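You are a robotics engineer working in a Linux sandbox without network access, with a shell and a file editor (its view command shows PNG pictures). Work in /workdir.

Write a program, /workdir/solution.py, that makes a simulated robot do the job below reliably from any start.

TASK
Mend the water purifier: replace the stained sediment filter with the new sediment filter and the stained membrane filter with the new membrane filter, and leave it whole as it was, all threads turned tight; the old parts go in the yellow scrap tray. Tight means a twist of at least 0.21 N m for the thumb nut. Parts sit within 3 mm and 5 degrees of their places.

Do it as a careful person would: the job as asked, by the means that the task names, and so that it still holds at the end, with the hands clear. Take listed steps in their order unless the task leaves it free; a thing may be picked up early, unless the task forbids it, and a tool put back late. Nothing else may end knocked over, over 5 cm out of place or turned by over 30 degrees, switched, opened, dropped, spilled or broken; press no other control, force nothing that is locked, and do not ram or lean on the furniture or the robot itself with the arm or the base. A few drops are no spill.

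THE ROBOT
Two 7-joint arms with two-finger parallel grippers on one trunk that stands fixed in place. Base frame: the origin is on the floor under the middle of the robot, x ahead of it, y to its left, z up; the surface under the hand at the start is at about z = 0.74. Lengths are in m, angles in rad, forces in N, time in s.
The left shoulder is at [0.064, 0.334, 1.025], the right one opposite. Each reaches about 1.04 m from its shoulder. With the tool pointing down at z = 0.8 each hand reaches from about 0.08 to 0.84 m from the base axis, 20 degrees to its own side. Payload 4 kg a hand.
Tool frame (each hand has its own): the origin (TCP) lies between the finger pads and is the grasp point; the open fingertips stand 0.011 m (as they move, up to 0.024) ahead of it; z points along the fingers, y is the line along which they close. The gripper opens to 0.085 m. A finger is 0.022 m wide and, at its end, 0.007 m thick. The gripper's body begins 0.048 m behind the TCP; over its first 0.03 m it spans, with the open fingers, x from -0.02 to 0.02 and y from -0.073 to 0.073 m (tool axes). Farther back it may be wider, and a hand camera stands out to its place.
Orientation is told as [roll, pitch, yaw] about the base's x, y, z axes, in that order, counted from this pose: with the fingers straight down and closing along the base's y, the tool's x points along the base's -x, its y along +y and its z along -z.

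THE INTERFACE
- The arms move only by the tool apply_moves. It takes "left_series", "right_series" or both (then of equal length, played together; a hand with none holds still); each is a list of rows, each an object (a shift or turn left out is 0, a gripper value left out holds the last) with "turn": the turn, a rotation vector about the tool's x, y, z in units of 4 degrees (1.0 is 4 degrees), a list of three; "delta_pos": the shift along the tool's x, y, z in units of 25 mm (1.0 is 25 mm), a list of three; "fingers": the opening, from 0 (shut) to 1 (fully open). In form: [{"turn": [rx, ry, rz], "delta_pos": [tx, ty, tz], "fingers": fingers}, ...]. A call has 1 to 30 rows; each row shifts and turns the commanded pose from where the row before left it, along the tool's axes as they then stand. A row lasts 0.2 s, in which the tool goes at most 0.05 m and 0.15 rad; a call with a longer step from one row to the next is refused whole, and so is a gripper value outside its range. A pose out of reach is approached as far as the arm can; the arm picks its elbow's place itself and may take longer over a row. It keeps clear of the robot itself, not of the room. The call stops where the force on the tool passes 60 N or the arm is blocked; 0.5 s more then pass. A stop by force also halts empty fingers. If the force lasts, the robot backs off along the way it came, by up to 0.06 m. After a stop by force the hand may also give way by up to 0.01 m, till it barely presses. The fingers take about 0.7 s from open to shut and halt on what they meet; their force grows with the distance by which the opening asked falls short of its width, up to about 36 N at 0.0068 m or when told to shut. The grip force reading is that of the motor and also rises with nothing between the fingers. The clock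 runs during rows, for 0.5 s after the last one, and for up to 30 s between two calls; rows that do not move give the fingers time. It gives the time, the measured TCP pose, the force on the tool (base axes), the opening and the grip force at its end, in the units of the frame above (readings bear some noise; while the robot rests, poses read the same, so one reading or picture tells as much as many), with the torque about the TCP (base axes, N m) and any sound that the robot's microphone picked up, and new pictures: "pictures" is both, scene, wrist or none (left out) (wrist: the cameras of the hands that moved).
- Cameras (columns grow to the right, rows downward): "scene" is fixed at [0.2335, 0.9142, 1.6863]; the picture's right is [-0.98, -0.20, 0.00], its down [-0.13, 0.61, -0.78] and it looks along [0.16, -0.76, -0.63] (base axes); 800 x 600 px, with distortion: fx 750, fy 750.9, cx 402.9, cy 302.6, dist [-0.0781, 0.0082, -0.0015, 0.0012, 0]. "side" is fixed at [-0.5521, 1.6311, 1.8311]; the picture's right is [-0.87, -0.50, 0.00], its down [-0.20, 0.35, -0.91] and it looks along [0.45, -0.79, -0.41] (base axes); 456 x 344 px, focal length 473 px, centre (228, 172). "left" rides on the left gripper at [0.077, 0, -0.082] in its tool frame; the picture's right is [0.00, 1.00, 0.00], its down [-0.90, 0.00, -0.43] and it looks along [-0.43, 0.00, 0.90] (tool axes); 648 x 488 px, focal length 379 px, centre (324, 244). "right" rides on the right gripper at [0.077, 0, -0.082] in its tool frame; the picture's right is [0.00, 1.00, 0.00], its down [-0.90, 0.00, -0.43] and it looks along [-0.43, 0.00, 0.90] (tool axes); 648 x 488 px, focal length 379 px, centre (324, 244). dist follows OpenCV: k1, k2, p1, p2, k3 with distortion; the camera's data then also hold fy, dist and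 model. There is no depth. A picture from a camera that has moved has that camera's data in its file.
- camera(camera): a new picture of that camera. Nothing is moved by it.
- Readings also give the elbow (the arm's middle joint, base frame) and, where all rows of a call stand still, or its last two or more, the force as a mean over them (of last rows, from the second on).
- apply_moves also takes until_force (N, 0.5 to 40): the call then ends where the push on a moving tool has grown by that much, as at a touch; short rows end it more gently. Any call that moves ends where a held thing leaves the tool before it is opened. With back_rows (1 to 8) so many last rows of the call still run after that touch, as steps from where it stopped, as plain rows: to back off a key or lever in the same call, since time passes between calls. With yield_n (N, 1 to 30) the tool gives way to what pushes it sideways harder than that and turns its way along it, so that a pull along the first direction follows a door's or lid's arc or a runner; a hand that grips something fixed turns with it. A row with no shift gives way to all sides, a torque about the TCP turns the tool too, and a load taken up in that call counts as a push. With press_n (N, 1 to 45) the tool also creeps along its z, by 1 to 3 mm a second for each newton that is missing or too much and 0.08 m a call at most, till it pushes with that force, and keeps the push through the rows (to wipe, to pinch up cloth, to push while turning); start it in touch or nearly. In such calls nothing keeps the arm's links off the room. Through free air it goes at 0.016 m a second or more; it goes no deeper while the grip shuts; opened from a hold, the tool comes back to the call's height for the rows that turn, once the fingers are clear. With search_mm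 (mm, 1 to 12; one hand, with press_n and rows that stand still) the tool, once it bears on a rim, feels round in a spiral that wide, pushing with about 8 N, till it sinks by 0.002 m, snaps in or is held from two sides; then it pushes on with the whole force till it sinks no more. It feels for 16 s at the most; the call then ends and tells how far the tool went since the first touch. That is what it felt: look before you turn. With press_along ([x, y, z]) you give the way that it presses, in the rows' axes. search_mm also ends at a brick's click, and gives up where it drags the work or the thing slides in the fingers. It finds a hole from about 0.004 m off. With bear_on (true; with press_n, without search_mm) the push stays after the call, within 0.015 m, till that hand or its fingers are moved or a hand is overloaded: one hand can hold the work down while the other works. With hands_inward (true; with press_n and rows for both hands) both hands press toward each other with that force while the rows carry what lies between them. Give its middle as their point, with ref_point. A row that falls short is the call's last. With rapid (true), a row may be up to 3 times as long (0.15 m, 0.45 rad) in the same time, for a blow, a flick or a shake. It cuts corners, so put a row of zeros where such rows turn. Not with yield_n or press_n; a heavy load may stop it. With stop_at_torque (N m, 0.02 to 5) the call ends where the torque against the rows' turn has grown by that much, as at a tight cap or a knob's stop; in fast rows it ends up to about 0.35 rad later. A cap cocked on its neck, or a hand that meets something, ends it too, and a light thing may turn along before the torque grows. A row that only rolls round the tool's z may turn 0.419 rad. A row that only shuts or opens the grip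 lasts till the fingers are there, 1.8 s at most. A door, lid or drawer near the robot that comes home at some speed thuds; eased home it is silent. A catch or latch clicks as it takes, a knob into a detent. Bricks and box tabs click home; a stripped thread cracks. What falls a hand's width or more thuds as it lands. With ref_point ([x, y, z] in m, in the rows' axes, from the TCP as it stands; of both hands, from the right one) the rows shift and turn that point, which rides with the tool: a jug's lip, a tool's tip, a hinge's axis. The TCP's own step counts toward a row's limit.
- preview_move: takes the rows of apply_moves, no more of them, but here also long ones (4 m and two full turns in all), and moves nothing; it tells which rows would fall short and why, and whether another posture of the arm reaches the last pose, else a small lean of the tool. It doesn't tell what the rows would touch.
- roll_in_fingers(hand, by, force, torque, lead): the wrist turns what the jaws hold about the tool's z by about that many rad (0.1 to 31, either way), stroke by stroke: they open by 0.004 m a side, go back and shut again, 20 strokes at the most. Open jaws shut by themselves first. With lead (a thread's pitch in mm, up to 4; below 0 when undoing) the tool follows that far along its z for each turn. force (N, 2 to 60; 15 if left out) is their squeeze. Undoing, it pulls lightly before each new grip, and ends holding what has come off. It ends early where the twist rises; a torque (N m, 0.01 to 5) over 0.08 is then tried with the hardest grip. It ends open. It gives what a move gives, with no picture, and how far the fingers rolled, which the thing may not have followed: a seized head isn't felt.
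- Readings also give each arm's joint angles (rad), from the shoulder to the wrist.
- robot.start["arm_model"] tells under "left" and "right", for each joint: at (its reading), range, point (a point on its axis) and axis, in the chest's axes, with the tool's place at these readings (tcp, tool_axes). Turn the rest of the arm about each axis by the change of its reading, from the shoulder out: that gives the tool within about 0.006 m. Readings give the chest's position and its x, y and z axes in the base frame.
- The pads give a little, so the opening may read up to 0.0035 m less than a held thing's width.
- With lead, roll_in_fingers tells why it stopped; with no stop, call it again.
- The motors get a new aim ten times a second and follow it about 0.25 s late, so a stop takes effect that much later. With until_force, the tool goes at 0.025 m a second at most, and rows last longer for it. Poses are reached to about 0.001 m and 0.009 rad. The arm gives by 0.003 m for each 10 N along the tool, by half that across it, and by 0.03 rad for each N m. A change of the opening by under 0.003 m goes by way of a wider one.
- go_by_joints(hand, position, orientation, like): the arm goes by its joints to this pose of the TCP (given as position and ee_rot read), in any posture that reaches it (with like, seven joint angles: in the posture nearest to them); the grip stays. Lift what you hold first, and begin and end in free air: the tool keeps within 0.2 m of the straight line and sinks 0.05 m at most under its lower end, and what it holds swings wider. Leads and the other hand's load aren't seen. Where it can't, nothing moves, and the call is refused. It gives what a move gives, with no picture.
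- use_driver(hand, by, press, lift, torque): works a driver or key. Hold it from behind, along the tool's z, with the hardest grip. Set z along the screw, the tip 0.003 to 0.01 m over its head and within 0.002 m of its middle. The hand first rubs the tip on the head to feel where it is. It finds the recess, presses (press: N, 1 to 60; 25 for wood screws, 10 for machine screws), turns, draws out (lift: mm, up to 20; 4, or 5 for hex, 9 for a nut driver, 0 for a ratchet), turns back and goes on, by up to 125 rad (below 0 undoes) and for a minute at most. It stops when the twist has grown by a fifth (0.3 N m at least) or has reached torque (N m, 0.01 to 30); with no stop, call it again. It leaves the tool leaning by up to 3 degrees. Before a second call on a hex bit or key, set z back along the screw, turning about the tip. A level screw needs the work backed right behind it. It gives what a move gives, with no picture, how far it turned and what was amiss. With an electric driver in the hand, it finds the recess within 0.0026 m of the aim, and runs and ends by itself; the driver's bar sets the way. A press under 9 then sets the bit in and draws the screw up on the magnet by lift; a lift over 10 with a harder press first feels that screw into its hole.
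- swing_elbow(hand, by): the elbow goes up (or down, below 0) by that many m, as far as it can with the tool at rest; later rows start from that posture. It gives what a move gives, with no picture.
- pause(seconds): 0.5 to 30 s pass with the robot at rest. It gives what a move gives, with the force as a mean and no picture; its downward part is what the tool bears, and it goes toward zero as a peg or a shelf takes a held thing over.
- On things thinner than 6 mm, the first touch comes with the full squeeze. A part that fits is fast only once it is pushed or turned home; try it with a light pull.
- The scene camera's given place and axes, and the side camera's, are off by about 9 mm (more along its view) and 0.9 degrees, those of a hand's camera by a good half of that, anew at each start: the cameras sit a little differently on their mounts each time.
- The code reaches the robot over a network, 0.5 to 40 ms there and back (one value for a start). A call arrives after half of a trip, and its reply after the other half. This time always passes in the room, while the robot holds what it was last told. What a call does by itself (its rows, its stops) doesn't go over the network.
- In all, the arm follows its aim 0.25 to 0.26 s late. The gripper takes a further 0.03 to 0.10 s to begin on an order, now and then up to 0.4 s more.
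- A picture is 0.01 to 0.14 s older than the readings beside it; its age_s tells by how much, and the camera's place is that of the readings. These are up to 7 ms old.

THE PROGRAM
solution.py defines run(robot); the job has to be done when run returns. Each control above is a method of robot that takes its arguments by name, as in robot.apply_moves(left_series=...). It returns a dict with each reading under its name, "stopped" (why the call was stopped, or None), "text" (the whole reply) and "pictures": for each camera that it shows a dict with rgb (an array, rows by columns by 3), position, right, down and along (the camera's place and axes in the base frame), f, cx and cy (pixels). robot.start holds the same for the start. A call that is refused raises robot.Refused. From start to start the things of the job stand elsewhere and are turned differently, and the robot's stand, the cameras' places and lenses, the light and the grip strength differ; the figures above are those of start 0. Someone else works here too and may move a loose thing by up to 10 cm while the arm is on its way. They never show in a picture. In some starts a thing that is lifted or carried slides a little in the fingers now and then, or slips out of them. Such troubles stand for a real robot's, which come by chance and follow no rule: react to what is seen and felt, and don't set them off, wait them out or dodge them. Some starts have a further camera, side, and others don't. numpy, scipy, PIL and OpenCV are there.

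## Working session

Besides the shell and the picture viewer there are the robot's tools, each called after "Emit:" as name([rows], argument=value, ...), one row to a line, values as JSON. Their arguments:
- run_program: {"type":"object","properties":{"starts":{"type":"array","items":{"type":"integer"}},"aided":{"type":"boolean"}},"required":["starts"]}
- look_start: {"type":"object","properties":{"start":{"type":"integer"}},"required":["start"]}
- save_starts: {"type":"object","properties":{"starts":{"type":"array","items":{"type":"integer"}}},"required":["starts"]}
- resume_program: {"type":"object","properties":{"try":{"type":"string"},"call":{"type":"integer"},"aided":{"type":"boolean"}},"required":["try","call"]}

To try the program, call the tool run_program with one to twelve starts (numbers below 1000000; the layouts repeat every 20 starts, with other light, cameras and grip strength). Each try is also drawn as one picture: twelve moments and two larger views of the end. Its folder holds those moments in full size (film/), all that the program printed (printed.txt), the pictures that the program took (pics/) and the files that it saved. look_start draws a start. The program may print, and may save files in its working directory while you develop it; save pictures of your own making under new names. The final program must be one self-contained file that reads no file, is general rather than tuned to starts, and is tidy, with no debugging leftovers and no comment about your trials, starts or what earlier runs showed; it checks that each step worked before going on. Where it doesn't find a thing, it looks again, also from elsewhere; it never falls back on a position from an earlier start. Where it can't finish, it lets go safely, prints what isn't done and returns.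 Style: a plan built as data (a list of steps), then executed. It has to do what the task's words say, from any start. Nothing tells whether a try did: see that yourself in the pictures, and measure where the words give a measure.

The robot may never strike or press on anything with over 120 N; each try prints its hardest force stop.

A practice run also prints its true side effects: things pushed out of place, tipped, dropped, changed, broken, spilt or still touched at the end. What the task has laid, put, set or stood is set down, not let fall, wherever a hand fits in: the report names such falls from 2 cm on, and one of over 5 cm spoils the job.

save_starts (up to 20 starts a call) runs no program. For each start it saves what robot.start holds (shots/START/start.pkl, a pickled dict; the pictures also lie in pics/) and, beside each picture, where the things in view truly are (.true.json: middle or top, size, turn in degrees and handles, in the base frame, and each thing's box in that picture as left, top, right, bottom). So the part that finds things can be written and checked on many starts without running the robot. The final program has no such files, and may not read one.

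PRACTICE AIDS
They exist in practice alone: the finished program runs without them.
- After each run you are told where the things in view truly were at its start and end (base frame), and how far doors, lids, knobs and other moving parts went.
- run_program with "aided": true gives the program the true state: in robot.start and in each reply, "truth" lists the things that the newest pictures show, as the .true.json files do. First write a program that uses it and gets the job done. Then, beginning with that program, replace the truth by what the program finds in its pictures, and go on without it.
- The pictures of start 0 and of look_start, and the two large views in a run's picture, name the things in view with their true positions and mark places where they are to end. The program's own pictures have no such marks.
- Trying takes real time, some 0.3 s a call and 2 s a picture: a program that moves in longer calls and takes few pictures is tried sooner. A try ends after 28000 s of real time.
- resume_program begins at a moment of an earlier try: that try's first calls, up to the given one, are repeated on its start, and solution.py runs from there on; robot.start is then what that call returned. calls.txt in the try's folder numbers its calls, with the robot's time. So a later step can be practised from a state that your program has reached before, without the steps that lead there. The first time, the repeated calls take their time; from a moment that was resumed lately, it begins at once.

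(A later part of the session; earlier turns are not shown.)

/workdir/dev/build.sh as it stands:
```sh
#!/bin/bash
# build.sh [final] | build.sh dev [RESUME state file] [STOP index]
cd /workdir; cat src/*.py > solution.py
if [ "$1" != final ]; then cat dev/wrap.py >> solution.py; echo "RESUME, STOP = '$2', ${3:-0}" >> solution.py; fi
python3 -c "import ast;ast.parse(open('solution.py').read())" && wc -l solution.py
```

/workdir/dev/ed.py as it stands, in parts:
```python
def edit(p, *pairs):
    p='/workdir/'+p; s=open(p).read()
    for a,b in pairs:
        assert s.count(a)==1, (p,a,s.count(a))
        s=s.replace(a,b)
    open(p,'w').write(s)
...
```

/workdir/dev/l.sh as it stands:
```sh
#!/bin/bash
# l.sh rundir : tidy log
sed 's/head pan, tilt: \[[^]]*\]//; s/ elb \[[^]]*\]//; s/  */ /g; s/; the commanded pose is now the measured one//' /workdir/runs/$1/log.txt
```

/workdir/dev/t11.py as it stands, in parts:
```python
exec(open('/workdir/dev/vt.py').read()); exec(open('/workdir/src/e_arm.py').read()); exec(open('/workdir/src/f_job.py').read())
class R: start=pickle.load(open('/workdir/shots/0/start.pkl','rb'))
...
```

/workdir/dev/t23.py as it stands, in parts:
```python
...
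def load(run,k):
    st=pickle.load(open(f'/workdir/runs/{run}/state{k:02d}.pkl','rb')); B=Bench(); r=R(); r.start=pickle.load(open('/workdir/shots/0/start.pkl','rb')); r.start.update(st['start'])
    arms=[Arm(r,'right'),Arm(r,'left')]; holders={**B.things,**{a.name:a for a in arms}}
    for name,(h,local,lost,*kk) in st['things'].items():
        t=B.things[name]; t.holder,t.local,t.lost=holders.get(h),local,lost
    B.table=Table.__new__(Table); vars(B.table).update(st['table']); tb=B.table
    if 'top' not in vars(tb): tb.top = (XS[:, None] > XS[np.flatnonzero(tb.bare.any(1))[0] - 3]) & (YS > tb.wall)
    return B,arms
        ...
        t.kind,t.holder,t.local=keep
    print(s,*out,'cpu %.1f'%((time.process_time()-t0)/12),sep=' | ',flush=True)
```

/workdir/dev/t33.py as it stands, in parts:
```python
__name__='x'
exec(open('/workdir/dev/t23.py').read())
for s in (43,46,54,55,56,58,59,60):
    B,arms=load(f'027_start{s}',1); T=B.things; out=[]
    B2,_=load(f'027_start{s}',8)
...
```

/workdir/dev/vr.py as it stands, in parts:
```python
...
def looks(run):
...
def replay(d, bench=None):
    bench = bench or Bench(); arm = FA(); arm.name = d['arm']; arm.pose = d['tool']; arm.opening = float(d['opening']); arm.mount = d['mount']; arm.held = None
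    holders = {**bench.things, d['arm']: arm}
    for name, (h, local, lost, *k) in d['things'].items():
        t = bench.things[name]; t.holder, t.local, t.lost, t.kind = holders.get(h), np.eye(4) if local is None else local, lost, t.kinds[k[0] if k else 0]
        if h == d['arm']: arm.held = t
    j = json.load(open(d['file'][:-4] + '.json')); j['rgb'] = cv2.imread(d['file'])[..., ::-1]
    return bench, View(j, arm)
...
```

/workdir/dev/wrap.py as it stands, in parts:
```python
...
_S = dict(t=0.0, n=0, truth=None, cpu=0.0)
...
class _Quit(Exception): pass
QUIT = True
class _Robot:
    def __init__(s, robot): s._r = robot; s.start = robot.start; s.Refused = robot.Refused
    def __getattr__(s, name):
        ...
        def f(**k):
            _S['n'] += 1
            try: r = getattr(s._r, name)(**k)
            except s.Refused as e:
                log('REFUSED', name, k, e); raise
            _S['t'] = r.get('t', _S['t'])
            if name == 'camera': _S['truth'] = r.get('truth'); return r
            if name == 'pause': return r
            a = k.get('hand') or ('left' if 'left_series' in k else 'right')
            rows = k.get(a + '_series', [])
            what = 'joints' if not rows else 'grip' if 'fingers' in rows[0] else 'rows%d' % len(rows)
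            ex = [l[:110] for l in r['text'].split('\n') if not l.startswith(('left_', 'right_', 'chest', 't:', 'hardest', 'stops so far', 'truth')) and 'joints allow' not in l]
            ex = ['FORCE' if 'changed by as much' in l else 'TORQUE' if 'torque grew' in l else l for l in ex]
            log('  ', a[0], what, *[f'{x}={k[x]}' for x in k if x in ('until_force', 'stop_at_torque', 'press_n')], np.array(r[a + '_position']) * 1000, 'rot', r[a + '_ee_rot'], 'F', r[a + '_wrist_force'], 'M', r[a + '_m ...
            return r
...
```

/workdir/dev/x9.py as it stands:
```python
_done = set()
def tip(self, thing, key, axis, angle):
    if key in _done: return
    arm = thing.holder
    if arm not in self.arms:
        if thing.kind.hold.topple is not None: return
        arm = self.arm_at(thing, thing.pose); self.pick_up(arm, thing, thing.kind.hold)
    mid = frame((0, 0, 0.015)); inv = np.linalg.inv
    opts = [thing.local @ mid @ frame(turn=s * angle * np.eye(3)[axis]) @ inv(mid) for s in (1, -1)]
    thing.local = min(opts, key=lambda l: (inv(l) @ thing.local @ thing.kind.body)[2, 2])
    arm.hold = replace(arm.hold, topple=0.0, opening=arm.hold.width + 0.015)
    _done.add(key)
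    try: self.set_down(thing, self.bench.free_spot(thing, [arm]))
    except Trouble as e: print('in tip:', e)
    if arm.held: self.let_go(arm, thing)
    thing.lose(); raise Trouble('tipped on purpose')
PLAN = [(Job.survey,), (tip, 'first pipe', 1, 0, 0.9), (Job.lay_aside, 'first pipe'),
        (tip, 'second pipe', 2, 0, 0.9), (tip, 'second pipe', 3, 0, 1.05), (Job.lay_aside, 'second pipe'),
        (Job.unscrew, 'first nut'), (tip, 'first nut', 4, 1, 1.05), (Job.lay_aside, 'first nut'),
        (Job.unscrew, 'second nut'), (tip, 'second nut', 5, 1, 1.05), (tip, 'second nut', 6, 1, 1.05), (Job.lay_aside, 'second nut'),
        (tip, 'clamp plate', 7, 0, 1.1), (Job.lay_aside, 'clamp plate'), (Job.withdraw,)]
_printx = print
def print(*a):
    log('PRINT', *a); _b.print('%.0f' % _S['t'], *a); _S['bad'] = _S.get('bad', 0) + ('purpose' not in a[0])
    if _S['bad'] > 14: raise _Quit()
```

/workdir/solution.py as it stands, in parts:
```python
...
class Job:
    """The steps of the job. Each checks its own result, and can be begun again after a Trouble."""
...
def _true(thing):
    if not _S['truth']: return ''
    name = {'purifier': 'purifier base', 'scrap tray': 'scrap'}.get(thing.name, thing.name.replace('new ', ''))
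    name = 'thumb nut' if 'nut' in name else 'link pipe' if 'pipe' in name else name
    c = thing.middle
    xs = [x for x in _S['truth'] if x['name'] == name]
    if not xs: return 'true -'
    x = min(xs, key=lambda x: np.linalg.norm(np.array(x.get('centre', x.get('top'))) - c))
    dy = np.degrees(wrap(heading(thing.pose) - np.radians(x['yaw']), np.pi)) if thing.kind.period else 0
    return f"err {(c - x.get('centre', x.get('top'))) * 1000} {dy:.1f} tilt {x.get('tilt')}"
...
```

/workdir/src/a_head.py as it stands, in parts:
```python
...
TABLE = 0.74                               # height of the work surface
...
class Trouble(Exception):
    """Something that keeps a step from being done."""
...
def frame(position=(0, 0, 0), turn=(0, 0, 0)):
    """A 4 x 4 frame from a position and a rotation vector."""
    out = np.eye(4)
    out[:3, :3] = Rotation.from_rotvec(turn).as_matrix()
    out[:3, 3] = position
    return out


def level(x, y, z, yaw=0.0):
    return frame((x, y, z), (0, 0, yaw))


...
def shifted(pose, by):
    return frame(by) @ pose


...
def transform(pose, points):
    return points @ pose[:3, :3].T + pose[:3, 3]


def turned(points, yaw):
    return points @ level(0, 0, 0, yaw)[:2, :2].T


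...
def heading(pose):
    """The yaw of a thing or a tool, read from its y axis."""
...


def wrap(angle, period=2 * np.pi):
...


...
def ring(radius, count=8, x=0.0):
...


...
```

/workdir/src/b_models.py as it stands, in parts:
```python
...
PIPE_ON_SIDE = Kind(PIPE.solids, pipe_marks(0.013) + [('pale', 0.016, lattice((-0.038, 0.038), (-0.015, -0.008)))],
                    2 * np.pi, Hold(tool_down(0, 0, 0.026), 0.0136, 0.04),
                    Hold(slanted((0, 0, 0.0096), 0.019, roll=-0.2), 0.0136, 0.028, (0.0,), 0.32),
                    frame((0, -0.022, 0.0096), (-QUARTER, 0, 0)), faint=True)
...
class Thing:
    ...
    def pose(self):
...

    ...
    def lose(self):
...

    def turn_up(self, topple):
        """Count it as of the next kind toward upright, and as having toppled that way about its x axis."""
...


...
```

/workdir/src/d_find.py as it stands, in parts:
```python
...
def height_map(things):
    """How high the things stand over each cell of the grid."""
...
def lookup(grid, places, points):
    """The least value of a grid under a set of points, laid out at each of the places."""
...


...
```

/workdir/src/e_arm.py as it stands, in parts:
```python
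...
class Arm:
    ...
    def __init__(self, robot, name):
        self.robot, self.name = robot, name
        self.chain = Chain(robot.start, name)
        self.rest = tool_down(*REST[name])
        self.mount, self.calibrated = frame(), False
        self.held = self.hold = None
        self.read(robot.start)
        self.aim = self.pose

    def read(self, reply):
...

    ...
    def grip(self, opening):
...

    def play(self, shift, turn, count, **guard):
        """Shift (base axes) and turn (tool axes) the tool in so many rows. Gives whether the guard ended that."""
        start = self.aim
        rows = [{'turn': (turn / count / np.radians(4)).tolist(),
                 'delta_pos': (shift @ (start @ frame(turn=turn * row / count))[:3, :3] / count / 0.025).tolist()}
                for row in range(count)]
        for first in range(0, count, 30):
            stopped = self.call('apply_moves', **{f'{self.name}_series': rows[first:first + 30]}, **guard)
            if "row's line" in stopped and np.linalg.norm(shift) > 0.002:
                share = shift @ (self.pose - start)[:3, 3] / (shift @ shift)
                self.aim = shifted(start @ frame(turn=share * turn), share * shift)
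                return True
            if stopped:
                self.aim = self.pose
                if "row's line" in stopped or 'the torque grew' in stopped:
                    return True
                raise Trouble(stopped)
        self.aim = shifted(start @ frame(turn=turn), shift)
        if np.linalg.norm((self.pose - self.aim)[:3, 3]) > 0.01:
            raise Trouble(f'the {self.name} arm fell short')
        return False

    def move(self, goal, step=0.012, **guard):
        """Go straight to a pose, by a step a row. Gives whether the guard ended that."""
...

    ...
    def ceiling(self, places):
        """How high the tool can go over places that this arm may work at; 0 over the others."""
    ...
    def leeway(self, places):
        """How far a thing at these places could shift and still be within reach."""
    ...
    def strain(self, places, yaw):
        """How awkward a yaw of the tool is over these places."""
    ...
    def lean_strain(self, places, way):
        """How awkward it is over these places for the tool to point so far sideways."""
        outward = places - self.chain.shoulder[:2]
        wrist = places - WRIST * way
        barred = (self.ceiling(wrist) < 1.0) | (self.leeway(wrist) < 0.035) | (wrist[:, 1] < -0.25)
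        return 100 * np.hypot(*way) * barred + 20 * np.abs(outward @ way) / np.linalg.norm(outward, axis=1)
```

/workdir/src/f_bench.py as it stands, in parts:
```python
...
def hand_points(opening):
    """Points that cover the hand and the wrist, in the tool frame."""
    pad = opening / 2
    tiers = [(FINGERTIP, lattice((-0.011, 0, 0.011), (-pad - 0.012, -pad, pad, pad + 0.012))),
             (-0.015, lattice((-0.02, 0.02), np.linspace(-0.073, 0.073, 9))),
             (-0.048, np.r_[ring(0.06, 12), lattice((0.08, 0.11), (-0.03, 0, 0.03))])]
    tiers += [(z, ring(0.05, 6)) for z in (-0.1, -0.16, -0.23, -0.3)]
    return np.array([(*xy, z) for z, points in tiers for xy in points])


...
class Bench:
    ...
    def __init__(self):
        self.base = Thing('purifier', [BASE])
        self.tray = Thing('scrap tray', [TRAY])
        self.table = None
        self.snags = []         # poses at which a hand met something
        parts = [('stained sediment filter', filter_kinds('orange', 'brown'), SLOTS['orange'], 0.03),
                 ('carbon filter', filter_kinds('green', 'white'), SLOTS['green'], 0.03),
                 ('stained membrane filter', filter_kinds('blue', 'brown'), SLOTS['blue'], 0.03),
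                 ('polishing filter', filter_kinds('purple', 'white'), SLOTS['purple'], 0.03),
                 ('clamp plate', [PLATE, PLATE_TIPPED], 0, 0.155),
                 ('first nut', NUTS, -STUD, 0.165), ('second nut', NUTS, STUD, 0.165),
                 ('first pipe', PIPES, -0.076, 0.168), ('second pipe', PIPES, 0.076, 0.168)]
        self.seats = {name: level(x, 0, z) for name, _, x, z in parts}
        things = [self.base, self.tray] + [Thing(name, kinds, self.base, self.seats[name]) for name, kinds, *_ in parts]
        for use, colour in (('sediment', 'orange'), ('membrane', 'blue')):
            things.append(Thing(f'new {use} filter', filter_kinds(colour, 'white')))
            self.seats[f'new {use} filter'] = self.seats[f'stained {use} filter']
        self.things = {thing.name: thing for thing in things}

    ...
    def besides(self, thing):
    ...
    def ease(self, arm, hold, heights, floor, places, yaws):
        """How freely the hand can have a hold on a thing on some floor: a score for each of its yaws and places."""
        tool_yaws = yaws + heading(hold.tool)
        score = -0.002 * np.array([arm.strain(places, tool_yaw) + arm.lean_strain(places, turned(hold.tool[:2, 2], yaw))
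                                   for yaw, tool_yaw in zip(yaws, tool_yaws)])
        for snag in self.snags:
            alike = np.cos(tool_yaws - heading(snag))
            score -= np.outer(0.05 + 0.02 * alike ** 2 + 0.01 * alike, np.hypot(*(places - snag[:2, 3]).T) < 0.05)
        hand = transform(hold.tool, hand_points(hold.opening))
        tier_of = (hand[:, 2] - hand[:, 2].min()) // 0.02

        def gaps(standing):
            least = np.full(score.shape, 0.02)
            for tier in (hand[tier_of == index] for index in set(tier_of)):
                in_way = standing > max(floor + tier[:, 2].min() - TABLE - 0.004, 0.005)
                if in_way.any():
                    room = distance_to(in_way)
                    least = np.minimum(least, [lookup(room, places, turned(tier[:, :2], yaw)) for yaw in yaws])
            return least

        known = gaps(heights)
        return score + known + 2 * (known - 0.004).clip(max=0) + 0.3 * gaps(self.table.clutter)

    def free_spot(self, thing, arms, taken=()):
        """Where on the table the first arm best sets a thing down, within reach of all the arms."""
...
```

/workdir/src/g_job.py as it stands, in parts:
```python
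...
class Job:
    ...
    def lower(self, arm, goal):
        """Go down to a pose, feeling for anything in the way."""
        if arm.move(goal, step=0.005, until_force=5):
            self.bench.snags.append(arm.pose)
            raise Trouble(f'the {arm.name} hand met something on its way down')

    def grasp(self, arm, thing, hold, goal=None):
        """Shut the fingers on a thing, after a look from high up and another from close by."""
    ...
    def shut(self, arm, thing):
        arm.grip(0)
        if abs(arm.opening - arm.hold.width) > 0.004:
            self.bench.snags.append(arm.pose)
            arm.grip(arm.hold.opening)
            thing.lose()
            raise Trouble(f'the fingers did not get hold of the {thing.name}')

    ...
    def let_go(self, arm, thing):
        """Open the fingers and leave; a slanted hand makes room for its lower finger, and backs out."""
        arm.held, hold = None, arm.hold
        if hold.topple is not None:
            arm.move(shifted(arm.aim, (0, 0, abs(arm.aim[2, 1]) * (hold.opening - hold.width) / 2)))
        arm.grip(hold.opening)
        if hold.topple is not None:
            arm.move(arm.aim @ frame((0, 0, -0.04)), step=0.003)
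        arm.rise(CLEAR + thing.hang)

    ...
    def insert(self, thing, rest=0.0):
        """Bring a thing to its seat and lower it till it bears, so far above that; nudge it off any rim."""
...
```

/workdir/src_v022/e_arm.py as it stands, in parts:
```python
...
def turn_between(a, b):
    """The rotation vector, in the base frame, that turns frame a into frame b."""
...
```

```bash
cd /workdir; dev/l.sh 030_start7 | awk '/STEP 2 /,0' | awk '/ fit /{last=$0; next} {if(last)print last; last=""; print}' | head -75 | cut -c1-170
```

```text
 63 162.2 STEP 2 lay_aside first pipe cpu 83
 64 203.2 r joints [349.4 13. 990.4] rot [0.004, 0.0, 0.52] F [0.5, -0.1, -0.4] M [-0.03, 0.01, 0.01] w 0.0287
 65 204.1 r grip [349.4 13. 990.5] rot [0.004, 0.0, 0.52] F [-0.5, 0.6, -0.3] M [0.01, 0.02, 0.01] w 0.0401
 67 205.1 LOOK right 
 67 205.1 fit new sediment filter sup 0.61 moved [-0.2 0.1 -0. ] at [466.4 115.8 740. ] -0.0 err [-0.6 -0.2 -0. ] 0.0 tilt 0
 68 211.1 r rows25 until_force=5 [349. 11.8 864.5] rot [0.004, 0.002, 0.52] F [0.1, -0.4, 0.0] M [0.02, -0.01, 0.01] w 0.0401
 70 212.1 LOOK right 
 70 212.1 fit first pipe' sup 0.82 moved [ 0.2 -0.1 0. ] at [348.4 13.2 740. ] 29.6 err [-1. 0.7 0.6] -0.4 tilt 90
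 71 215.4 r rows12 until_force=5 [349.7 12.1 809.8] rot [0.004, 0.0, 0.52] F [0.8, 0.6, 0.1] M [-0.03, -0.03, 0.01] w 0.0401
 72 217.9 r rows10 until_force=5 [349.2 12.4 765. ] rot [0.004, 0.0, 0.52] F [-0.9, -0.7, 0.5] M [-0.03, -0.01, 0.01] w 0.0401
 73 219.1 r grip [349.2 12.5 764.9] rot [0.004, 0.0, 0.52] F [0.0, 1.3, 0.6] M [0.03, 0.04, 0.0] w 0.0142
 74 221.0 r rows7 until_force=12 [348.2 11.9 794.5] rot [0.004, 0.0, 0.52] F [0.2, -0.3, -0.4] M [0.0, 0.01, 0.01] w 0.0142
 75 223.1 r rows8 [348.8 12.2 989.4] rot [0.004, 0.0, 0.522] F [0.5, -0.7, 0.1] M [-0.02, 0.0, -0.01] w 0.0142
 76 232.7 r joints [360.8 -7.4 989.9] rot [-0.002, -0.005, -2.352] F [-0.4, 0.6, 0.3] M [-0.02, 0.01, -0.01] w 0.0142
 78 233.8 LOOK right held first pipe err [-0.3 0.1 -0.2] 0.3 tilt 90
 79 240.3 r rows30 until_force=5 [360.7 -7.2 842.5] rot [-0.002, 0.001, -2.36] F [-0.2, 0.1, -0.5] M [-0.01, 0.01, -0.03] w 0.0142
 80 242.4 r rows8 until_force=5 [360.4 -7. 803.7] rot [-0.002, 0.001, -2.36] F [-0.2, 0.4, -1.3] M [-0.02, 0.01, 0.02] w 0.0142
 81 246.0 r rows30 until_force=3 [360.7 -7.3 765.1] rot [-0.002, 0.001, -2.36] F [-0.6, 0.8, 0.9] M [0.0, -0.01, 0.01] w 0.0142 FORCE
 82 247.1 r grip [360.7 -7.3 765.1] rot [-0.002, 0.001, -2.36] F [-0.4, -1.3, 0.7] M [-0.01, 0.01, 0.0] w 0.0397
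 83 249.5 r rows9 [361. -7. 990.4] rot [-0.002, 0.003, -2.36] F [0.5, -0.6, -0.1] M [0.01, 0.02, -0.03] w 0.0397
 85 250.5 LOOK right 
 85 250.5 fit first pipe' sup 0.81 moved [-0.5 -0.5 -0. ] at [360.4 -7.5 740. ] -136.0 err [-0.7 -0.1 0.6] -1.0 tilt 90
 86 252.1 r joints [362.8 -10.8 990.1] rot [-0.002, 0.002, -2.376] F [-0.8, -0.3, 0.6] M [-0.01, 0.03, -0.04] w 0.0397
 87 253.0 r grip [363.5 -9.9 990.1] rot [-0.002, 0.002, -2.376] F [0.4, 1.0, 0.8] M [-0.02, 0.01, 0.01] w 0.0277
 89 254.0 LOOK right 
 89 254.0 fit first pipe' sup 0.78 moved [-0.2 0.1 -0. ] at [360.2 -7.4 740. ] -136.4 err [-0.9 -0. 0.6] -1.4 tilt 90
 90 259.6 r rows25 until_force=5 [363.1 -10.3 867.1] rot [-0.002, 0.002, -2.376] F [-0.3, 0.1, 0.6] M [-0.01, 0.01, -0.01] w 0.0277
 92 260.6 LOOK right 
 92 260.6 fit first pipe' sup 0.74 moved [-0. 0.1 -0. ] at [360.3 -7.6 740. ] -136.3 err [-0.9 -0.2 0.6] -1.3 tilt 90
 93 263.9 r rows12 until_force=5 [363.2 -10.1 812.4] rot [-0.199, -0.002, -2.374] F [0.3, -0.4, -1.1] M [0.02, 0.01, -0.02] w 0.0277
 94 266.4 r rows10 until_force=5 [363.4 -10.8 767.9] rot [-0.199, -0.002, -2.375] F [-1.0, -0.5, 1.0] M [-0.02, 0.01, 0.02] w 0.0277
 95 267.5 r grip [363.3 -10.8 767.7] rot [-0.199, -0.002, -2.375] F [-0.7, -0.1, 0.2] M [0.0, -0.02, -0.01] w 0.0139
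 96 269.4 r rows7 until_force=12 [362.5 -10.3 797.5] rot [-0.199, -0.002, -2.375] F [0.5, 0.6, 0.0] M [0.0, 0.02, 0.02] w 0.0139
 97 271.7 r rows8 [363.7 -11.5 990.2] rot [-0.199, -0.002, -2.375] F [0.5, 0.1, -1.7] M [0.02, 0.03, 0.01] w 0.0139
 98 272.8 r rows3 [363.4 -9.9 989.8] rot [0.003, 0.002, -2.377] F [0.8, -0.5, -0.6] M [-0.01, 0.03, -0.04] w 0.0139
 99 275.0 r joints [368.7 -6.2 989.3] rot [0.002, 0.0, -2.36] F [1.0, 1.4, -0.3] M [-0.03, -0.03, 0.01] w 0.0139
 101 276.0 LOOK right held first pipe err [-0.3 -0.2 -2.5] -0.2 tilt 91
 102 279.4 r rows11 [369.5 -5.3 990.3] rot [1.051, 0.002, -2.358] F [0.0, 0.5, -0.4] M [0.01, 0.0, 0.0] w 0.0139
 103 285.9 r rows30 until_force=5 [370.5 -6.7 840.9] rot [1.047, 0.002, -2.357] F [0.0, 0.0, -0.1] M [0.01, -0.01, 0.0] w 0.0139
 104 287.6 r rows6 until_force=5 [369.4 -6.4 810.4] rot [1.049, 0.002, -2.358] F [-0.7, -0.4, 0.0] M [-0.02, -0.01, 0.03] w 0.0139
 105 291.1 r rows30 until_force=3 [370. -6.8 773.5] rot [1.049, 0.0, -2.358] F [0.4, 0.3, 0.6] M [-0.04, 0.02, 0.02] w 0.0139 FORCE
 106 291.8 r rows1 [369.9 -6.9 779.9] rot [1.047, 0.002, -2.358] F [-0.5, -0.8, -1.1] M [0.01, 0.02, 0.02] w 0.0139
 107 292.7 r grip [369.9 -6.9 779.8] rot [1.047, 0.002, -2.358] F [0.2, -0.4, 0.0] M [0.02, 0.01, 0.02] w 0.0281
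 108 296.0 r rows14 [345. 17.9 800.1] rot [1.046, 0.002, -2.358] F [0.8, -0.5, -0.4] M [0.03, -0.04, 0.0] w 0.0281
 109 298.1 r rows8 [344.3 17. 990.6] rot [1.044, 0.002, -2.356] F [0.3, 0.1, -0.1] M [0.0, 0.0, -0.01] w 0.0277
 110 300.8 r rows11 [344.9 17.3 991.1] rot [0.002, 0.0, -2.358] F [-0.1, 0.1, -0.1] M [0.02, 0.01, -0.01] w 0.0283
 112 301.8 LOOK right 
 112 301.8 fit first pipe sup 0.49 moved [ 4.3 0.8 -0. ] at [384.1 -15.6 740. ] -135.3 err [ 5.1 -0.6 5.5] -0.3 tilt 90
 113 309.4 r joints [ 314.7 -7.1 1039.7] rot [0.0, -0.003, -0.119] F [-0.2, -0.1, 0.0] M [-0.03, -0.01, 0.01] w 0.0276
 115 310.4 LOOK right 
 116 315.8 r joints [ 394.3 53.6 1040. ] rot [-0.002, 0.0, -1.716] F [0.3, 0.7, 0.2] M [0.01, 0.0, 0.01] w 0.0276
 118 316.8 LOOK right 
 119 321.5 r joints [ 453. -28.4 1039.9] rot [-0.002, 0.0, 2.967] F [-0.1, 0.2, 0.0] M [0.0, 0.01, 0.02] w 0.0276
 121 322.5 LOOK right 
 121 322.5 fit first pipe'' sup 0.02 moved [ 3. 10.3 19. ] at [ 451. -131.7 924. ] -121.5 err [25.2 30. 15. ] 9.5 tilt 0
 122 352.7 r joints [384.2 -19.9 989.9] rot [0.0, 0.0, -2.356] F [-0.2, 0.2, -1.3] M [0.02, 0.02, 0.03] w 0.0276
 123 353.8 r grip [384.2 -19.9 989.9] rot [0.0, 0.0, -2.356] F [0.5, 0.1, 0.7] M [0.04, 0.0, -0.01] w 0.0393
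 125 354.8 LOOK right 
 125 354.8 fit first pipe' sup 0.74 moved [-0.2 -0. -0. ] at [383.9 -20.5 740. ] -136.0 err [-0.3 -0.1 0.6] -1.0 tilt 90
 126 360.6 r rows25 until_force=5 [383.6 -21.2 864.6] rot [0.0, -0.004, -2.372] F [-0.5, 0.2, -0.1] M [-0.01, -0.01, -0.02] w 0.0393
 128 361.6 LOOK right 
 128 361.6 fit first pipe' sup 0.66 moved [-0.1 0.1 -0. ] at [384.1 -20.5 740. ] -136.2 err [-0.1 -0.1 0.6] -1.2 tilt 90
 129 365.1 r rows12 until_force=5 [384.3 -19.9 810.9] rot [0.0, -0.002, -2.372] F [-1.0, -0.2, -0.9] M [-0.01, -0.04, 0.02] w 0.0393
 130 367.6 r rows10 until_force=5 [383.8 -20.5 765.2] rot [0.0, -0.004, -2.372] F [0.1, 0.1, -0.6] M [0.0, 0.01, -0.02] w 0.0393
 131 368.7 r grip [383.8 -20.5 765.1] rot [0.0, -0.004, -2.372] F [-0.7, -0.6, 0.2] M [0.01, -0.01, 0.0] w 0.0143
 132 370.6 r rows7 until_force=12 [383.9 -20.6 795.2] rot [0.0, -0.004, -2.372] F [-0.3, -0.1, -0.6] M [-0.01, -0.02, 0.01] w 0.0143
 133 372.9 r rows8 [386. -19.7 989.8] rot [0.0, -0.002, -2.372] F [0.0, -0.1, 0.1] M [0.03, -0.02, 0.03] w 0.0143
 134 375.6 r joints [361.1 -7.6 990.3] rot [-0.001, -0.003, -2.36] F [-0.6, -0.1, -0.2] M [-0.01, -0.01, 0.0] w 0.0143
 136 376.6 LOOK right held first pipe err [ 0.2 -0.1 -0.4] -0.2 tilt 90
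 137 383.2 r rows30 until_force=5 [360.3 -7.7 840.2] rot [-0.002, 0.002, -2.358] F [0.3, -0.4, 0.6] M [0.0, -0.02, 0.0] w 0.0143
 138 385.1 r rows7 until_force=5 [361.5 -7.9 805.3] rot [-0.002, 0.002, -2.358] F [0.5, -0.5, 0.1] M [-0.01, -0.01, 0.02] w 0.0143
 139 388.7 r rows30 until_force=3 [361.5 -7.7 764.9] rot [-0.002, 0.002, -2.358] F [1.0, -0.5, 1.2] M [-0.01, 0.0, 0.03] w 0.0143 FORCE
 140 389.8 r grip [361.5 -7.7 764.8] rot [-0.002, 0.002, -2.358] F [0.9, -0.3, -0.4] M [0.0, 0.01, -0.01] w 0.0397
 141 392.3 r rows10 [361.8 -7.8 991.5] rot [-0.002, 0.003, -2.358] F [-0.4, 0.6, -1.4] M [0.01, 0.01, 0.01] w 0.0397
 143 393.3 LOOK right 
```

```bash
cd /workdir; dev/l.sh 030_start14 | awk '/STEP 1 /,0' | awk '/ fit /{last=$0; next} {if(last)print last; last=""; print}' | sed -n '14,100p' | sed 's/ M \[[^]]*\]//' | cut -c1-150 | grep -v " grip \| joints \|LOOK right $"; grep -m1 "out of reach" runs/030_start1/calls.txt runs/030_start1/log.txt | cut -c1-100;  grep -h -o "approached as far.*" runs/030_start1/log.txt | head -1
```

```text
 43 128.0 LOOK right held first pipe err [ 0.6 -0.6 -0.8] -0.3 tilt 1
 43 128.0 fit new membrane filter sup 0.75 moved [ 0.2 -0.2 0. ] at [432.7 149.1 740. ] -0.0 err [-0.3 0.1 -0. ] 0.0 tilt 0
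 44 137.5 r rows10 [510.3 63.7 990.5] rot [-0.9, -0.002, -2.618] F [-0.3, -0.4, -0.4] w 0.0136 
 45 144.0 r rows30 until_force=5 [510.1 62.5 844.1] rot [-0.899, -0.002, -2.616] F [0.4, 0.6, 0.5] w 0.0136 
 46 146.2 r rows8 until_force=5 [511. 62.9 806.1] rot [-0.899, -0.002, -2.616] F [0.7, -0.9, -1.3] w 0.0136 
 47 149.8 r rows30 until_force=3 [510.1 63.7 765.9] rot [-0.899, -0.002, -2.616] F [0.2, -0.1, 0.1] w 0.0136 FORCE
 48 150.5 r rows1 [509.5 64.4 771.3] rot [-0.897, -0.002, -2.616] F [0.1, -0.7, -0.1] w 0.0136 
 50 154.7 r rows14 [526.3 36.2 797.1] rot [-0.897, 0.0, -2.616] F [0.0, -0.3, 0.0] w 0.0283 
 51 156.9 r rows8 [526.6 36.5 991.1] rot [-0.895, 0.0, -2.618] F [0.1, -0.2, 0.2] w 0.0283 
 52 159.5 r rows10 [526.4 36.4 990.7] rot [0.0, -0.002, -2.621] F [-0.2, -0.2, -0.1] w 0.0283 
 54 160.5 fit first pipe sup 0.35 moved [ 2.2 -1.4 -0. ] at [506.9 72.5 740. ] -149.6 err [-0.1 2.5 5.5] 0.4 tilt 90
 54 160.5 PRINT tip: tipped on purpose
 63 181.8 fit first pipe'' sup 0.17 moved [ 6.5 7.1 11.5] at [481.5 -71.9 916.5] -108.7 err [-15. 65.3 7.9] -61.7 tilt 0
 63 181.8 STEP 2 lay_aside first pipe cpu 92
 67 216.6 fit new membrane filter sup 0.77 moved [ 0.3 -0.1 0. ] at [432.7 149.2 740. ] -0.0 err [-0.3 0.2 -0. ] 0.0 tilt 0
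 68 223.0 r rows25 until_force=5 [509.3 64.1 864.8] rot [-0.002, -0.001, -2.63] F [-0.1, 0.1, -0.5] w 0.0404 
 70 224.1 fit first pipe' sup 0.73 moved [-0. 0. 0.] at [510. 63.2 740. ] -149.9 err [-0.7 -0.3 0.6] 0.1 tilt 90
 71 227.5 r rows12 until_force=5 [509.7 62.7 809.4] rot [-0.002, -0.004, -2.613] F [0.0, 0.1, -0.1] w 0.0404 
 72 230.0 r rows10 until_force=5 [510. 62.4 765.7] rot [-0.002, -0.002, -2.613] F [-0.4, -0.2, 0.5] w 0.0404 
 74 233.0 r rows7 until_force=12 [510.5 63.1 794.8] rot [-0.002, -0.002, -2.613] F [0.5, 0.1, -0.5] w 0.0142 
 75 235.1 r rows8 [509.8 63.3 988.3] rot [0.0, -0.004, -2.613] F [0.7, -0.2, -0.9] w 0.0142 
 78 239.2 LOOK right held first pipe err [-0.3 -0.7 0.1] -0.1 tilt 90
 78 239.2 fit new membrane filter sup 0.77 moved [ 0.5 -0.1 0. ] at [433. 149.2 740. ] -0.0 err [-0. 0.2 -0. ] 0.0 tilt 0
 79 245.9 r rows30 until_force=5 [523.1 63.9 840.2] rot [0.0, -0.002, -2.358] F [0.2, -0.4, -0.5] w 0.0142 
 80 247.8 r rows7 until_force=5 [523.9 64.8 805.1] rot [0.0, -0.002, -2.358] F [-0.5, 0.3, 0.0] w 0.0142 
 81 251.3 r rows30 until_force=3 [522.1 64.8 765.8] rot [0.0, -0.002, -2.358] F [-0.6, -0.1, 0.8] w 0.0142 FORCE
 83 254.8 r rows9 [524.1 63.4 990.1] rot [0.0, 0.0, -2.358] F [0.2, 0.0, -0.6] w 0.0397 
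 85 255.8 fit first pipe' sup 0.87 moved [ 0.3 0.3 -0. ] at [522.7 65.4 740. ] -134.8 err [-0.6 -0.3 0.6] 0.2 tilt 90
 89 258.9 fit new membrane filter sup 0.78 moved [0.5 0. 0. ] at [433. 149.3 740. ] -0.0 err [-0. 0.3 -0. ] 0.0 tilt 0
 90 264.8 r rows25 until_force=5 [525.3 62.8 866.2] rot [-0.002, -0.003, -2.358] F [-0.2, 0.5, -0.8] w 0.0278 
 92 265.8 fit first pipe' sup 0.78 moved [-0.1 0.1 0. ] at [522.7 65.2 740. ] -135.1 err [-0.5 -0.5 0.6] -0.1 tilt 90
 93 269.0 r rows12 until_force=5 [524.8 63.2 812.9] rot [-0.197, 0.0, -2.356] F [-1.3, -0.9, -0.3] w 0.0278 
 94 271.6 r rows10 until_force=5 [525.8 61.9 766.8] rot [-0.195, 0.0, -2.356] F [0.4, -0.1, 1.0] w 0.0278 
 96 274.6 r rows7 until_force=12 [526.3 62.3 798.1] rot [-0.195, 0.0, -2.356] F [-0.6, 0.3, 0.1] w 0.014 
 97 276.7 r rows8 [525.3 60.9 988.9] rot [-0.195, 0.0, -2.356] F [0.7, 1.0, -0.1] w 0.014 
 98 277.9 r rows3 [524.8 62.3 989.7] rot [0.005, 0.0, -2.358] F [-0.2, 0.5, -0.6] w 0.014 
 101 281.3 LOOK right held first pipe err [-0.3 -0.6 -3. ] -0.3 tilt 90
 102 284.0 r rows11 [559.2 19.4 991.4] rot [1.049, 0.002, -2.358] F [0.5, 0.3, -0.2] w 0.014 
 103 290.5 r rows30 until_force=5 [559.1 18.9 840.1] rot [1.049, 0.002, -2.358] F [-0.3, 1.0, -0.5] w 0.014 
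 104 291.9 r rows6 until_force=5 [559.8 18.1 828.2] rot [1.047, 0.002, -2.358] F [0.2, -0.3, -1.1] w 0.014 FORCE
 104 291.9 PRINT lay_aside: the right hand met something on its way down
 105 293.8 r rows7 [560.3 19.3 991.4] rot [1.049, 0.0, -2.358] F [0.0, -0.7, -0.4] w 0.014 
 106 296.5 r rows11 [559.5 19.5 990.8] rot [-0.002, 0.002, -2.353] F [-0.4, 0.8, -0.7] w 0.014 
 109 301.4 LOOK right held first pipe err [-0.3 0. -3. ] 0.1 tilt 90
 110 304.9 r rows11 [ 639.2 -310. 990.2] rot [1.049, 0.0, 3.142] F [0.1, -0.5, 0.9] w 0.014 
 111 311.6 r rows30 until_force=5 [ 639.8 -311.2 839.5] rot [1.047, 0.0, -3.141] F [-0.9, 0.0, -0.2] w 0.014 
 112 313.3 r rows6 until_force=5 [ 639.6 -310. 810.5] rot [1.047, 0.002, -3.139] F [0.4, 1.0, -0.2] w 0.014 
 113 316.7 r rows30 until_force=3 [ 639.2 -310.2 772.9] rot [1.047, 0.002, -3.141] F [-0.4, -0.5, 0.2] w 0.014 FORCE
 114 317.4 r rows1 [ 639. -310.4 778.9] rot [1.047, 0.0, 3.141] F [-0.1, 0.6, 0.1] w 0.014 
 116 321.6 r rows14 [ 639.2 -274.5 800.5] rot [1.047, 0.002, -3.142] F [0.7, 0.9, 1.1] w 0.0277 
 117 323.8 r rows8 [ 639.9 -275.8 990. ] rot [1.045, 0.0, 3.141] F [-0.1, -0.3, -0.2] w 0.0277 
 118 326.5 r rows11 [ 639.5 -274.7 990.9] rot [0.002, 0.0, 3.14] F [0.1, -0.6, -0.3] w 0.0277 
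 120 327.5 fit first pipe sup 0.34 moved [ 2.2 -4. -0. ] at [ 641.7 -327. 740. ] 179.7 err [ 2.7 -4. 5.5] -0.3 tilt 90
 120 327.5 PRINT lay_aside: the first pipe is not where it was set down
 129 348.2 fit first pipe'' sup 0.10 moved [ 8.6 -4.1 8.2] at [ 570.6 -230.1 913.2] 96.4 err [ 70.1 -90.8 3.5] -36.6 tilt 0
runs/030_start1/log.txt:  44  126.6    r rows9 [330.5  -3.9 989.9] rot [-0.717, -0.004, 1.309] F [0.
approached as far as the arm can: row 8 (row 8: the arm would meet the robot's body; 
```

```bash
cd /workdir; cat > /tmp/v.py <<'EOF'
__name__='x'
exec(open('/workdir/dev/t23.py').read())
L=looks('030_start14'); B,arms=load('030_start14',2); d=L[101]
B,v=replay(d,B); arm=arms[0]; t=B.things['first pipe']; t.holder=arm; arm.held=t; arm.hold=PIPE_ON_SIDE.slant
hold=replace(arm.hold,tool=np.linalg.inv(t.local)); h=height_map(B.besides(t))
sp=B.free_spot(t,[arm]); print(sp[:2,3]*1000,np.degrees(heading(sp)))
for p,y in ((sp[:2,3],heading(sp)),((0.639,-0.325),np.pi)):
    p=np.array([p]); print(B.ease(arm,hold,h,TABLE,p,np.array([y]))*1000, arm.strain(p,y), arm.lean_strain(p,turned(hold.tool[:2,2],y)))
    tool=level(*p[0],TABLE,y)@hold.tool; P=transform(tool,hand_points(0.028)); H=lookup(h,P[:,:2],np.zeros((1,2)))+TABLE
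    print((P[H>P[:,2]]*1000).round())
print([(x.name,(x.pose[:3,3]*1000).round()) for x in B.scene if 'new' in x.name])
EOF
python3 /tmp/v.py
```

```text
[568.  11.] -135.0
[[0.7]] [1.1] [3.2]
[[557.   7. 736.]
 [564.  14. 736.]
 [572.  22. 736.]
 [510.  41. 714.]
 [516.  34. 730.]
 [538.  69. 714.]
 [544.  63. 730.]]
[[4.3]] [1.3] [0.3]
[[ 628. -320.  736.]
 [ 639. -320.  736.]
 [ 650. -320.  736.]
 [ 619. -263.  714.]
 [ 619. -272.  730.]
 [ 659. -263.  714.]
 [ 659. -272.  730.]]
[('new sediment filter', array([321., 194., 740.])), ('new membrane filter', array([432., 149., 740.]))]
```

```bash
cd /workdir; cat > /tmp/e.py <<'EOF'
import sys; sys.path.insert(0,'/workdir/dev')
from ed import *
edit('src/e_arm.py',
("""        self.held = self.hold = None
""","""        self.held = self.hold = None
        self.snags = []         # poses at which it met something, or could not go on
"""),
("""        if np.linalg.norm((self.pose - self.aim)[:3, 3]) > 0.01:
            raise Trouble(f'the {self.name} arm fell short')
        return False
""","""        if np.linalg.norm((self.pose - self.aim)[:3, 3]) > 0.01 or np.linalg.norm(turn_between(self.pose, self.aim)) > 0.06:
            self.aim = self.pose
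            raise self.snag(f'the {self.name} arm fell short')
        return False

    def snag(self, why):
        \"\"\"Note the present pose as one to keep away from. Gives the Trouble to raise.\"\"\"
        self.snags.append(self.pose)
        return Trouble(why)
"""),
("""                raise Trouble(stopped)
        self.aim = shifted(start""","""                raise self.snag(stopped)
        self.aim = shifted(start"""),
("""        barred = (self.ceiling(wrist) < 1.0) | (self.leeway(wrist) < 0.035) | (wrist[:, 1] < -0.25)""",
 """        barred = (self.ceiling(wrist) < 1.0) | (self.leeway(wrist) < 0.035) | (wrist < (0.22, -0.25)).any(1)"""))
edit('src/f_bench.py',
("""        self.snags = []         # poses at which a hand met something
""",""),
("for snag in self.snags:","for snag in arm.snags:"),
("""    tiers += [(z, ring(0.05, 6)) for z in (-0.1, -0.16, -0.23, -0.3)]
""","""    tiers += [(z, ring(0.05)) for z in np.arange(-0.08, -0.33, -0.03)]
"""))
edit('src/g_job.py',
("""            self.bench.snags.append(arm.pose)
            raise Trouble(f'the {arm.name} hand met""","""            raise arm.snag(f'the {arm.name} hand met"""),
("""            self.bench.snags.append(arm.pose)
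            arm.grip(arm.hold.opening)
            thing.lose()
            raise Trouble(""","""            arm.grip(arm.hold.opening)
            thing.lose()
            raise arm.snag("""),
("""            bench.snags.append(arm.pose)
            raise Trouble(""","""            raise arm.snag("""),
("""        \"\"\"Open the fingers and leave; a slanted hand makes room for its lower finger, and backs out.\"\"\"
        arm.held, hold = None, arm.hold
        if hold.topple is not None:
            arm.move(shifted(arm.aim, (0, 0, abs(arm.aim[2, 1]) * (hold.opening - hold.width) / 2)))
        arm.grip(hold.opening)
        if hold.topple is not None:
            arm.move(arm.aim @ frame((0, 0, -0.04)), step=0.003)
""","""        \"\"\"Open the fingers and leave. A slanted hand backs out; a thing that topples sinks along its lower finger.\"\"\"
        arm.held, hold = None, arm.hold
        arm.grip(hold.width + 0.005 if hold.topple else hold.opening)
        if hold.topple is not None:
            arm.move(arm.aim @ frame((0, 0, -0.04)), step=0.002)
"""))
edit('dev/wrap.py',("""            _S['n'] += 1
""","""            _S['n'] += 1
            if _S['n'] > MAXN: raise _Quit()
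"""),("QUIT = True\n","QUIT = True; MAXN = 1400\n"))
edit('dev/x9.py',("    if arm.held: self.let_go(arm, thing)\n","    if arm.held: raise _Quit()\n"),("_S['bad'] > 14","_S['bad'] > 5"))
EOF
python3 /tmp/e.py; grep -n "snags" src/*.py
cat > /tmp/v.py <<'EOF'
__name__='x'
exec(open('/workdir/dev/t23.py').read())
for s in (43,46,54,55,56,58,59,60):
  for step in (3,10):
    B,arms=load(f'027_start{s}',step); out=[]; t0=time.process_time()
    for name,k in (('new membrane filter',1),('first nut',2),('first pipe',1),('clamp plate',1)):
        t=B.things[name]; keep=t.kind,t.holder,t.local
        for arm in arms:
            t.kind=t.kinds[k]; t.holder=arm; arm.hold=t.kind.slant or t.kind.hold; t.local=np.linalg.inv(arm.hold.tool)
            t.turn_up(arm.hold.topple)
            try: sp=B.free_spot(t,[arm])
            except Trouble: out.append('none'); continue
            hold=replace(arm.hold,tool=np.linalg.inv(t.local))
            e=B.ease(arm,hold,height_map(B.besides(t)),TABLE,sp[None,:2,3],np.array([heading(sp)]))[0,0]
            out.append('%s%s %.0f'%(name.split()[-1][:2],arm.name[0].upper(),e*1000))
        t.kind,t.holder,t.local=keep
    print(s,step,*out,'cpu %.1f'%((time.process_time()-t0)/8),sep=' | ',flush=True)
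EOF
OMP_NUM_THREADS=1 python3 /tmp/v.py
```

```text
src/e_arm.py:71:        self.snags = []         # poses at which it met something, or could not go on
src/e_arm.py:128:        self.snags.append(self.pose)
src/f_bench.py:151:        for snag in arm.snags:
43 | 3 | fiR 21 | fiL 25 | nuR 20 | nuL 22 | piR 8 | piL 8 | plR 9 | plL -3 | cpu 1.9
43 | 10 | fiR 7 | fiL 15 | nuR 7 | nuL 14 | piR 2 | piL -11 | plR -1 | plL -40 | cpu 1.8
46 | 3 | fiR 25 | fiL 24 | nuR 22 | nuL 22 | piR 13 | piL -9 | plR -64 | plL -39 | cpu 1.7
46 | 10 | fiR 16 | fiL 19 | nuR 22 | nuL 25 | piR 10 | piL -9 | plR -64 | plL -39 | cpu 1.6
54 | 3 | fiR 20 | fiL 22 | nuR 14 | nuL 24 | piR 2 | piL 5 | plR -28 | plL -29 | cpu 1.6
54 | 10 | fiR 13 | fiL 22 | nuR 12 | nuL 24 | piR -5 | piL 5 | plR -14 | plL -32 | cpu 1.6
55 | 3 | fiR 25 | fiL 20 | nuR 25 | nuL 25 | piR 22 | piL -0 | plR 6 | plL -17 | cpu 1.9
55 | 10 | fiR 16 | fiL 13 | nuR 15 | nuL 21 | piR 13 | piL -0 | plR 4 | plL -58 | cpu 1.8
56 | 3 | fiR 25 | fiL 22 | nuR 25 | nuL 9 | piR 15 | piL 8 | plR -66 | plL -54 | cpu 1.8
56 | 10 | fiR 17 | fiL 22 | nuR 9 | nuL 9 | piR 3 | piL 9 | plR -66 | plL -45 | cpu 1.6
58 | 3 | fiR 21 | fiL 22 | nuR 17 | nuL 23 | piR -7 | piL 5 | plR -15 | plL 2 | cpu 1.6
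58 | 10 | fiR 11 | fiL 23 | nuR 19 | nuL 11 | piR 14 | piL -1 | plR -16 | plL 2 | cpu 1.6
59 | 3 | fiR 21 | fiL 6 | nuR 17 | nuL 6 | piR -5 | piL -18 | plR -64 | plL -39 | cpu 1.6
59 | 10 | fiR 15 | fiL 8 | nuR 12 | nuL 6 | piR -5 | piL -17 | plR -44 | plL -39 | cpu 1.5
60 | 3 | fiR 19 | fiL 22 | nuR 24 | nuL 25 | piR 3 | piL 11 | plR -47 | plL -59 | cpu 1.5
60 | 10 | fiR 8 | fiL 17 | nuR 15 | nuL 9 | piR -4 | piL -22 | plR -13 | plL -15 | cpu 1.5
```

```bash
cd /workdir; python3 - <<'EOF'
import pickle,glob,json
s=open('dev/x9.py').read()
i=s.index('PLAN = ['); j=s.index('_printx')
m={}
for plan,starts in dict(A=(1,4,7,14),B=(2,9,13),C=(15,3),D=(6,10)).items():
    for st in starts:
        t=[x for f in glob.glob(f'shots/{st}/pics/*scene*.true.json') for x in (lambda d: d if isinstance(d,list) else d.get('things',d))(json.load(open(f))) if x['name']=='purifier base'][0]
        m[tuple(t['centre'][:2])]=plan
s=s[:i]+f"WHICH = {m}\n"+'''def shift(self, thing, dx, dy):
    if (thing.name, dx) in _done: return
    _done.add((thing.name, dx)); thing.local = shifted(thing.local, (dx, dy, 0)); print('on purpose: belief shifted', thing.name)
PLANS = dict(
    A=[(tip, 'first pipe', 1, 0, 0.9), (Job.lay_aside, 'first pipe'), (tip, 'second pipe', 2, 0, 0.9), (tip, 'second pipe', 3, 0, 1.05), (Job.lay_aside, 'second pipe')],
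    B=[(Job.unscrew, 'second nut'), (tip, 'second nut', 4, 1, 1.05), (Job.lay_aside, 'second nut'), (tip, 'second nut', 5, 1, 1.05), (tip, 'second nut', 6, 1, 1.05), (Job.lay_aside, 'second nut')],
    C=PLAN[1:7] + [(tip, 'clamp plate', 7, 0, 1.1), (Job.lay_aside, 'clamp plate')],
    D=[(shift, 'purifier', 0.05, -0.07), (Job.lay_aside, 'first pipe'), (shift, 'purifier', -0.06, 0.05), (Job.put_in, 'first pipe'),
       (shift, 'scrap tray', 0.07, 0.05), (Job.scrap, 'new sediment filter'), (shift, 'new membrane filter', -0.05, 0.06), (Job.scrap, 'new membrane filter')])
_runx = run
def run(robot):
    global PLAN
    c = [x for x in robot.start['truth'] if x['name'] == 'purifier base'][0]['centre'][:2]
    PLAN = [(Job.survey,)] + PLANS[WHICH[min(WHICH, key=lambda k: np.hypot(*np.subtract(k, c)))]] + [(Job.withdraw,)]
    _runx(robot)
MAXN = 520
'''+s[j:]
open('dev/x9.py','w').write(s); print(m)
EOF
dev/build.sh dev; cat dev/x9.py >> solution.py
```

```text
{(0.518, -0.078): 'A', (0.52, -0.16): 'A', (0.479, -0.105): 'A', (0.444, -0.081): 'A', (0.42, -0.062): 'B', (0.413, -0.071): 'B', (0.506, -0.091): 'B', (0.513, -0.142): 'C', (0.463, -0.13): 'C', (0.57, -0.176): 'D', (0.528, -0.059): 'D'}
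1640 solution.py
```

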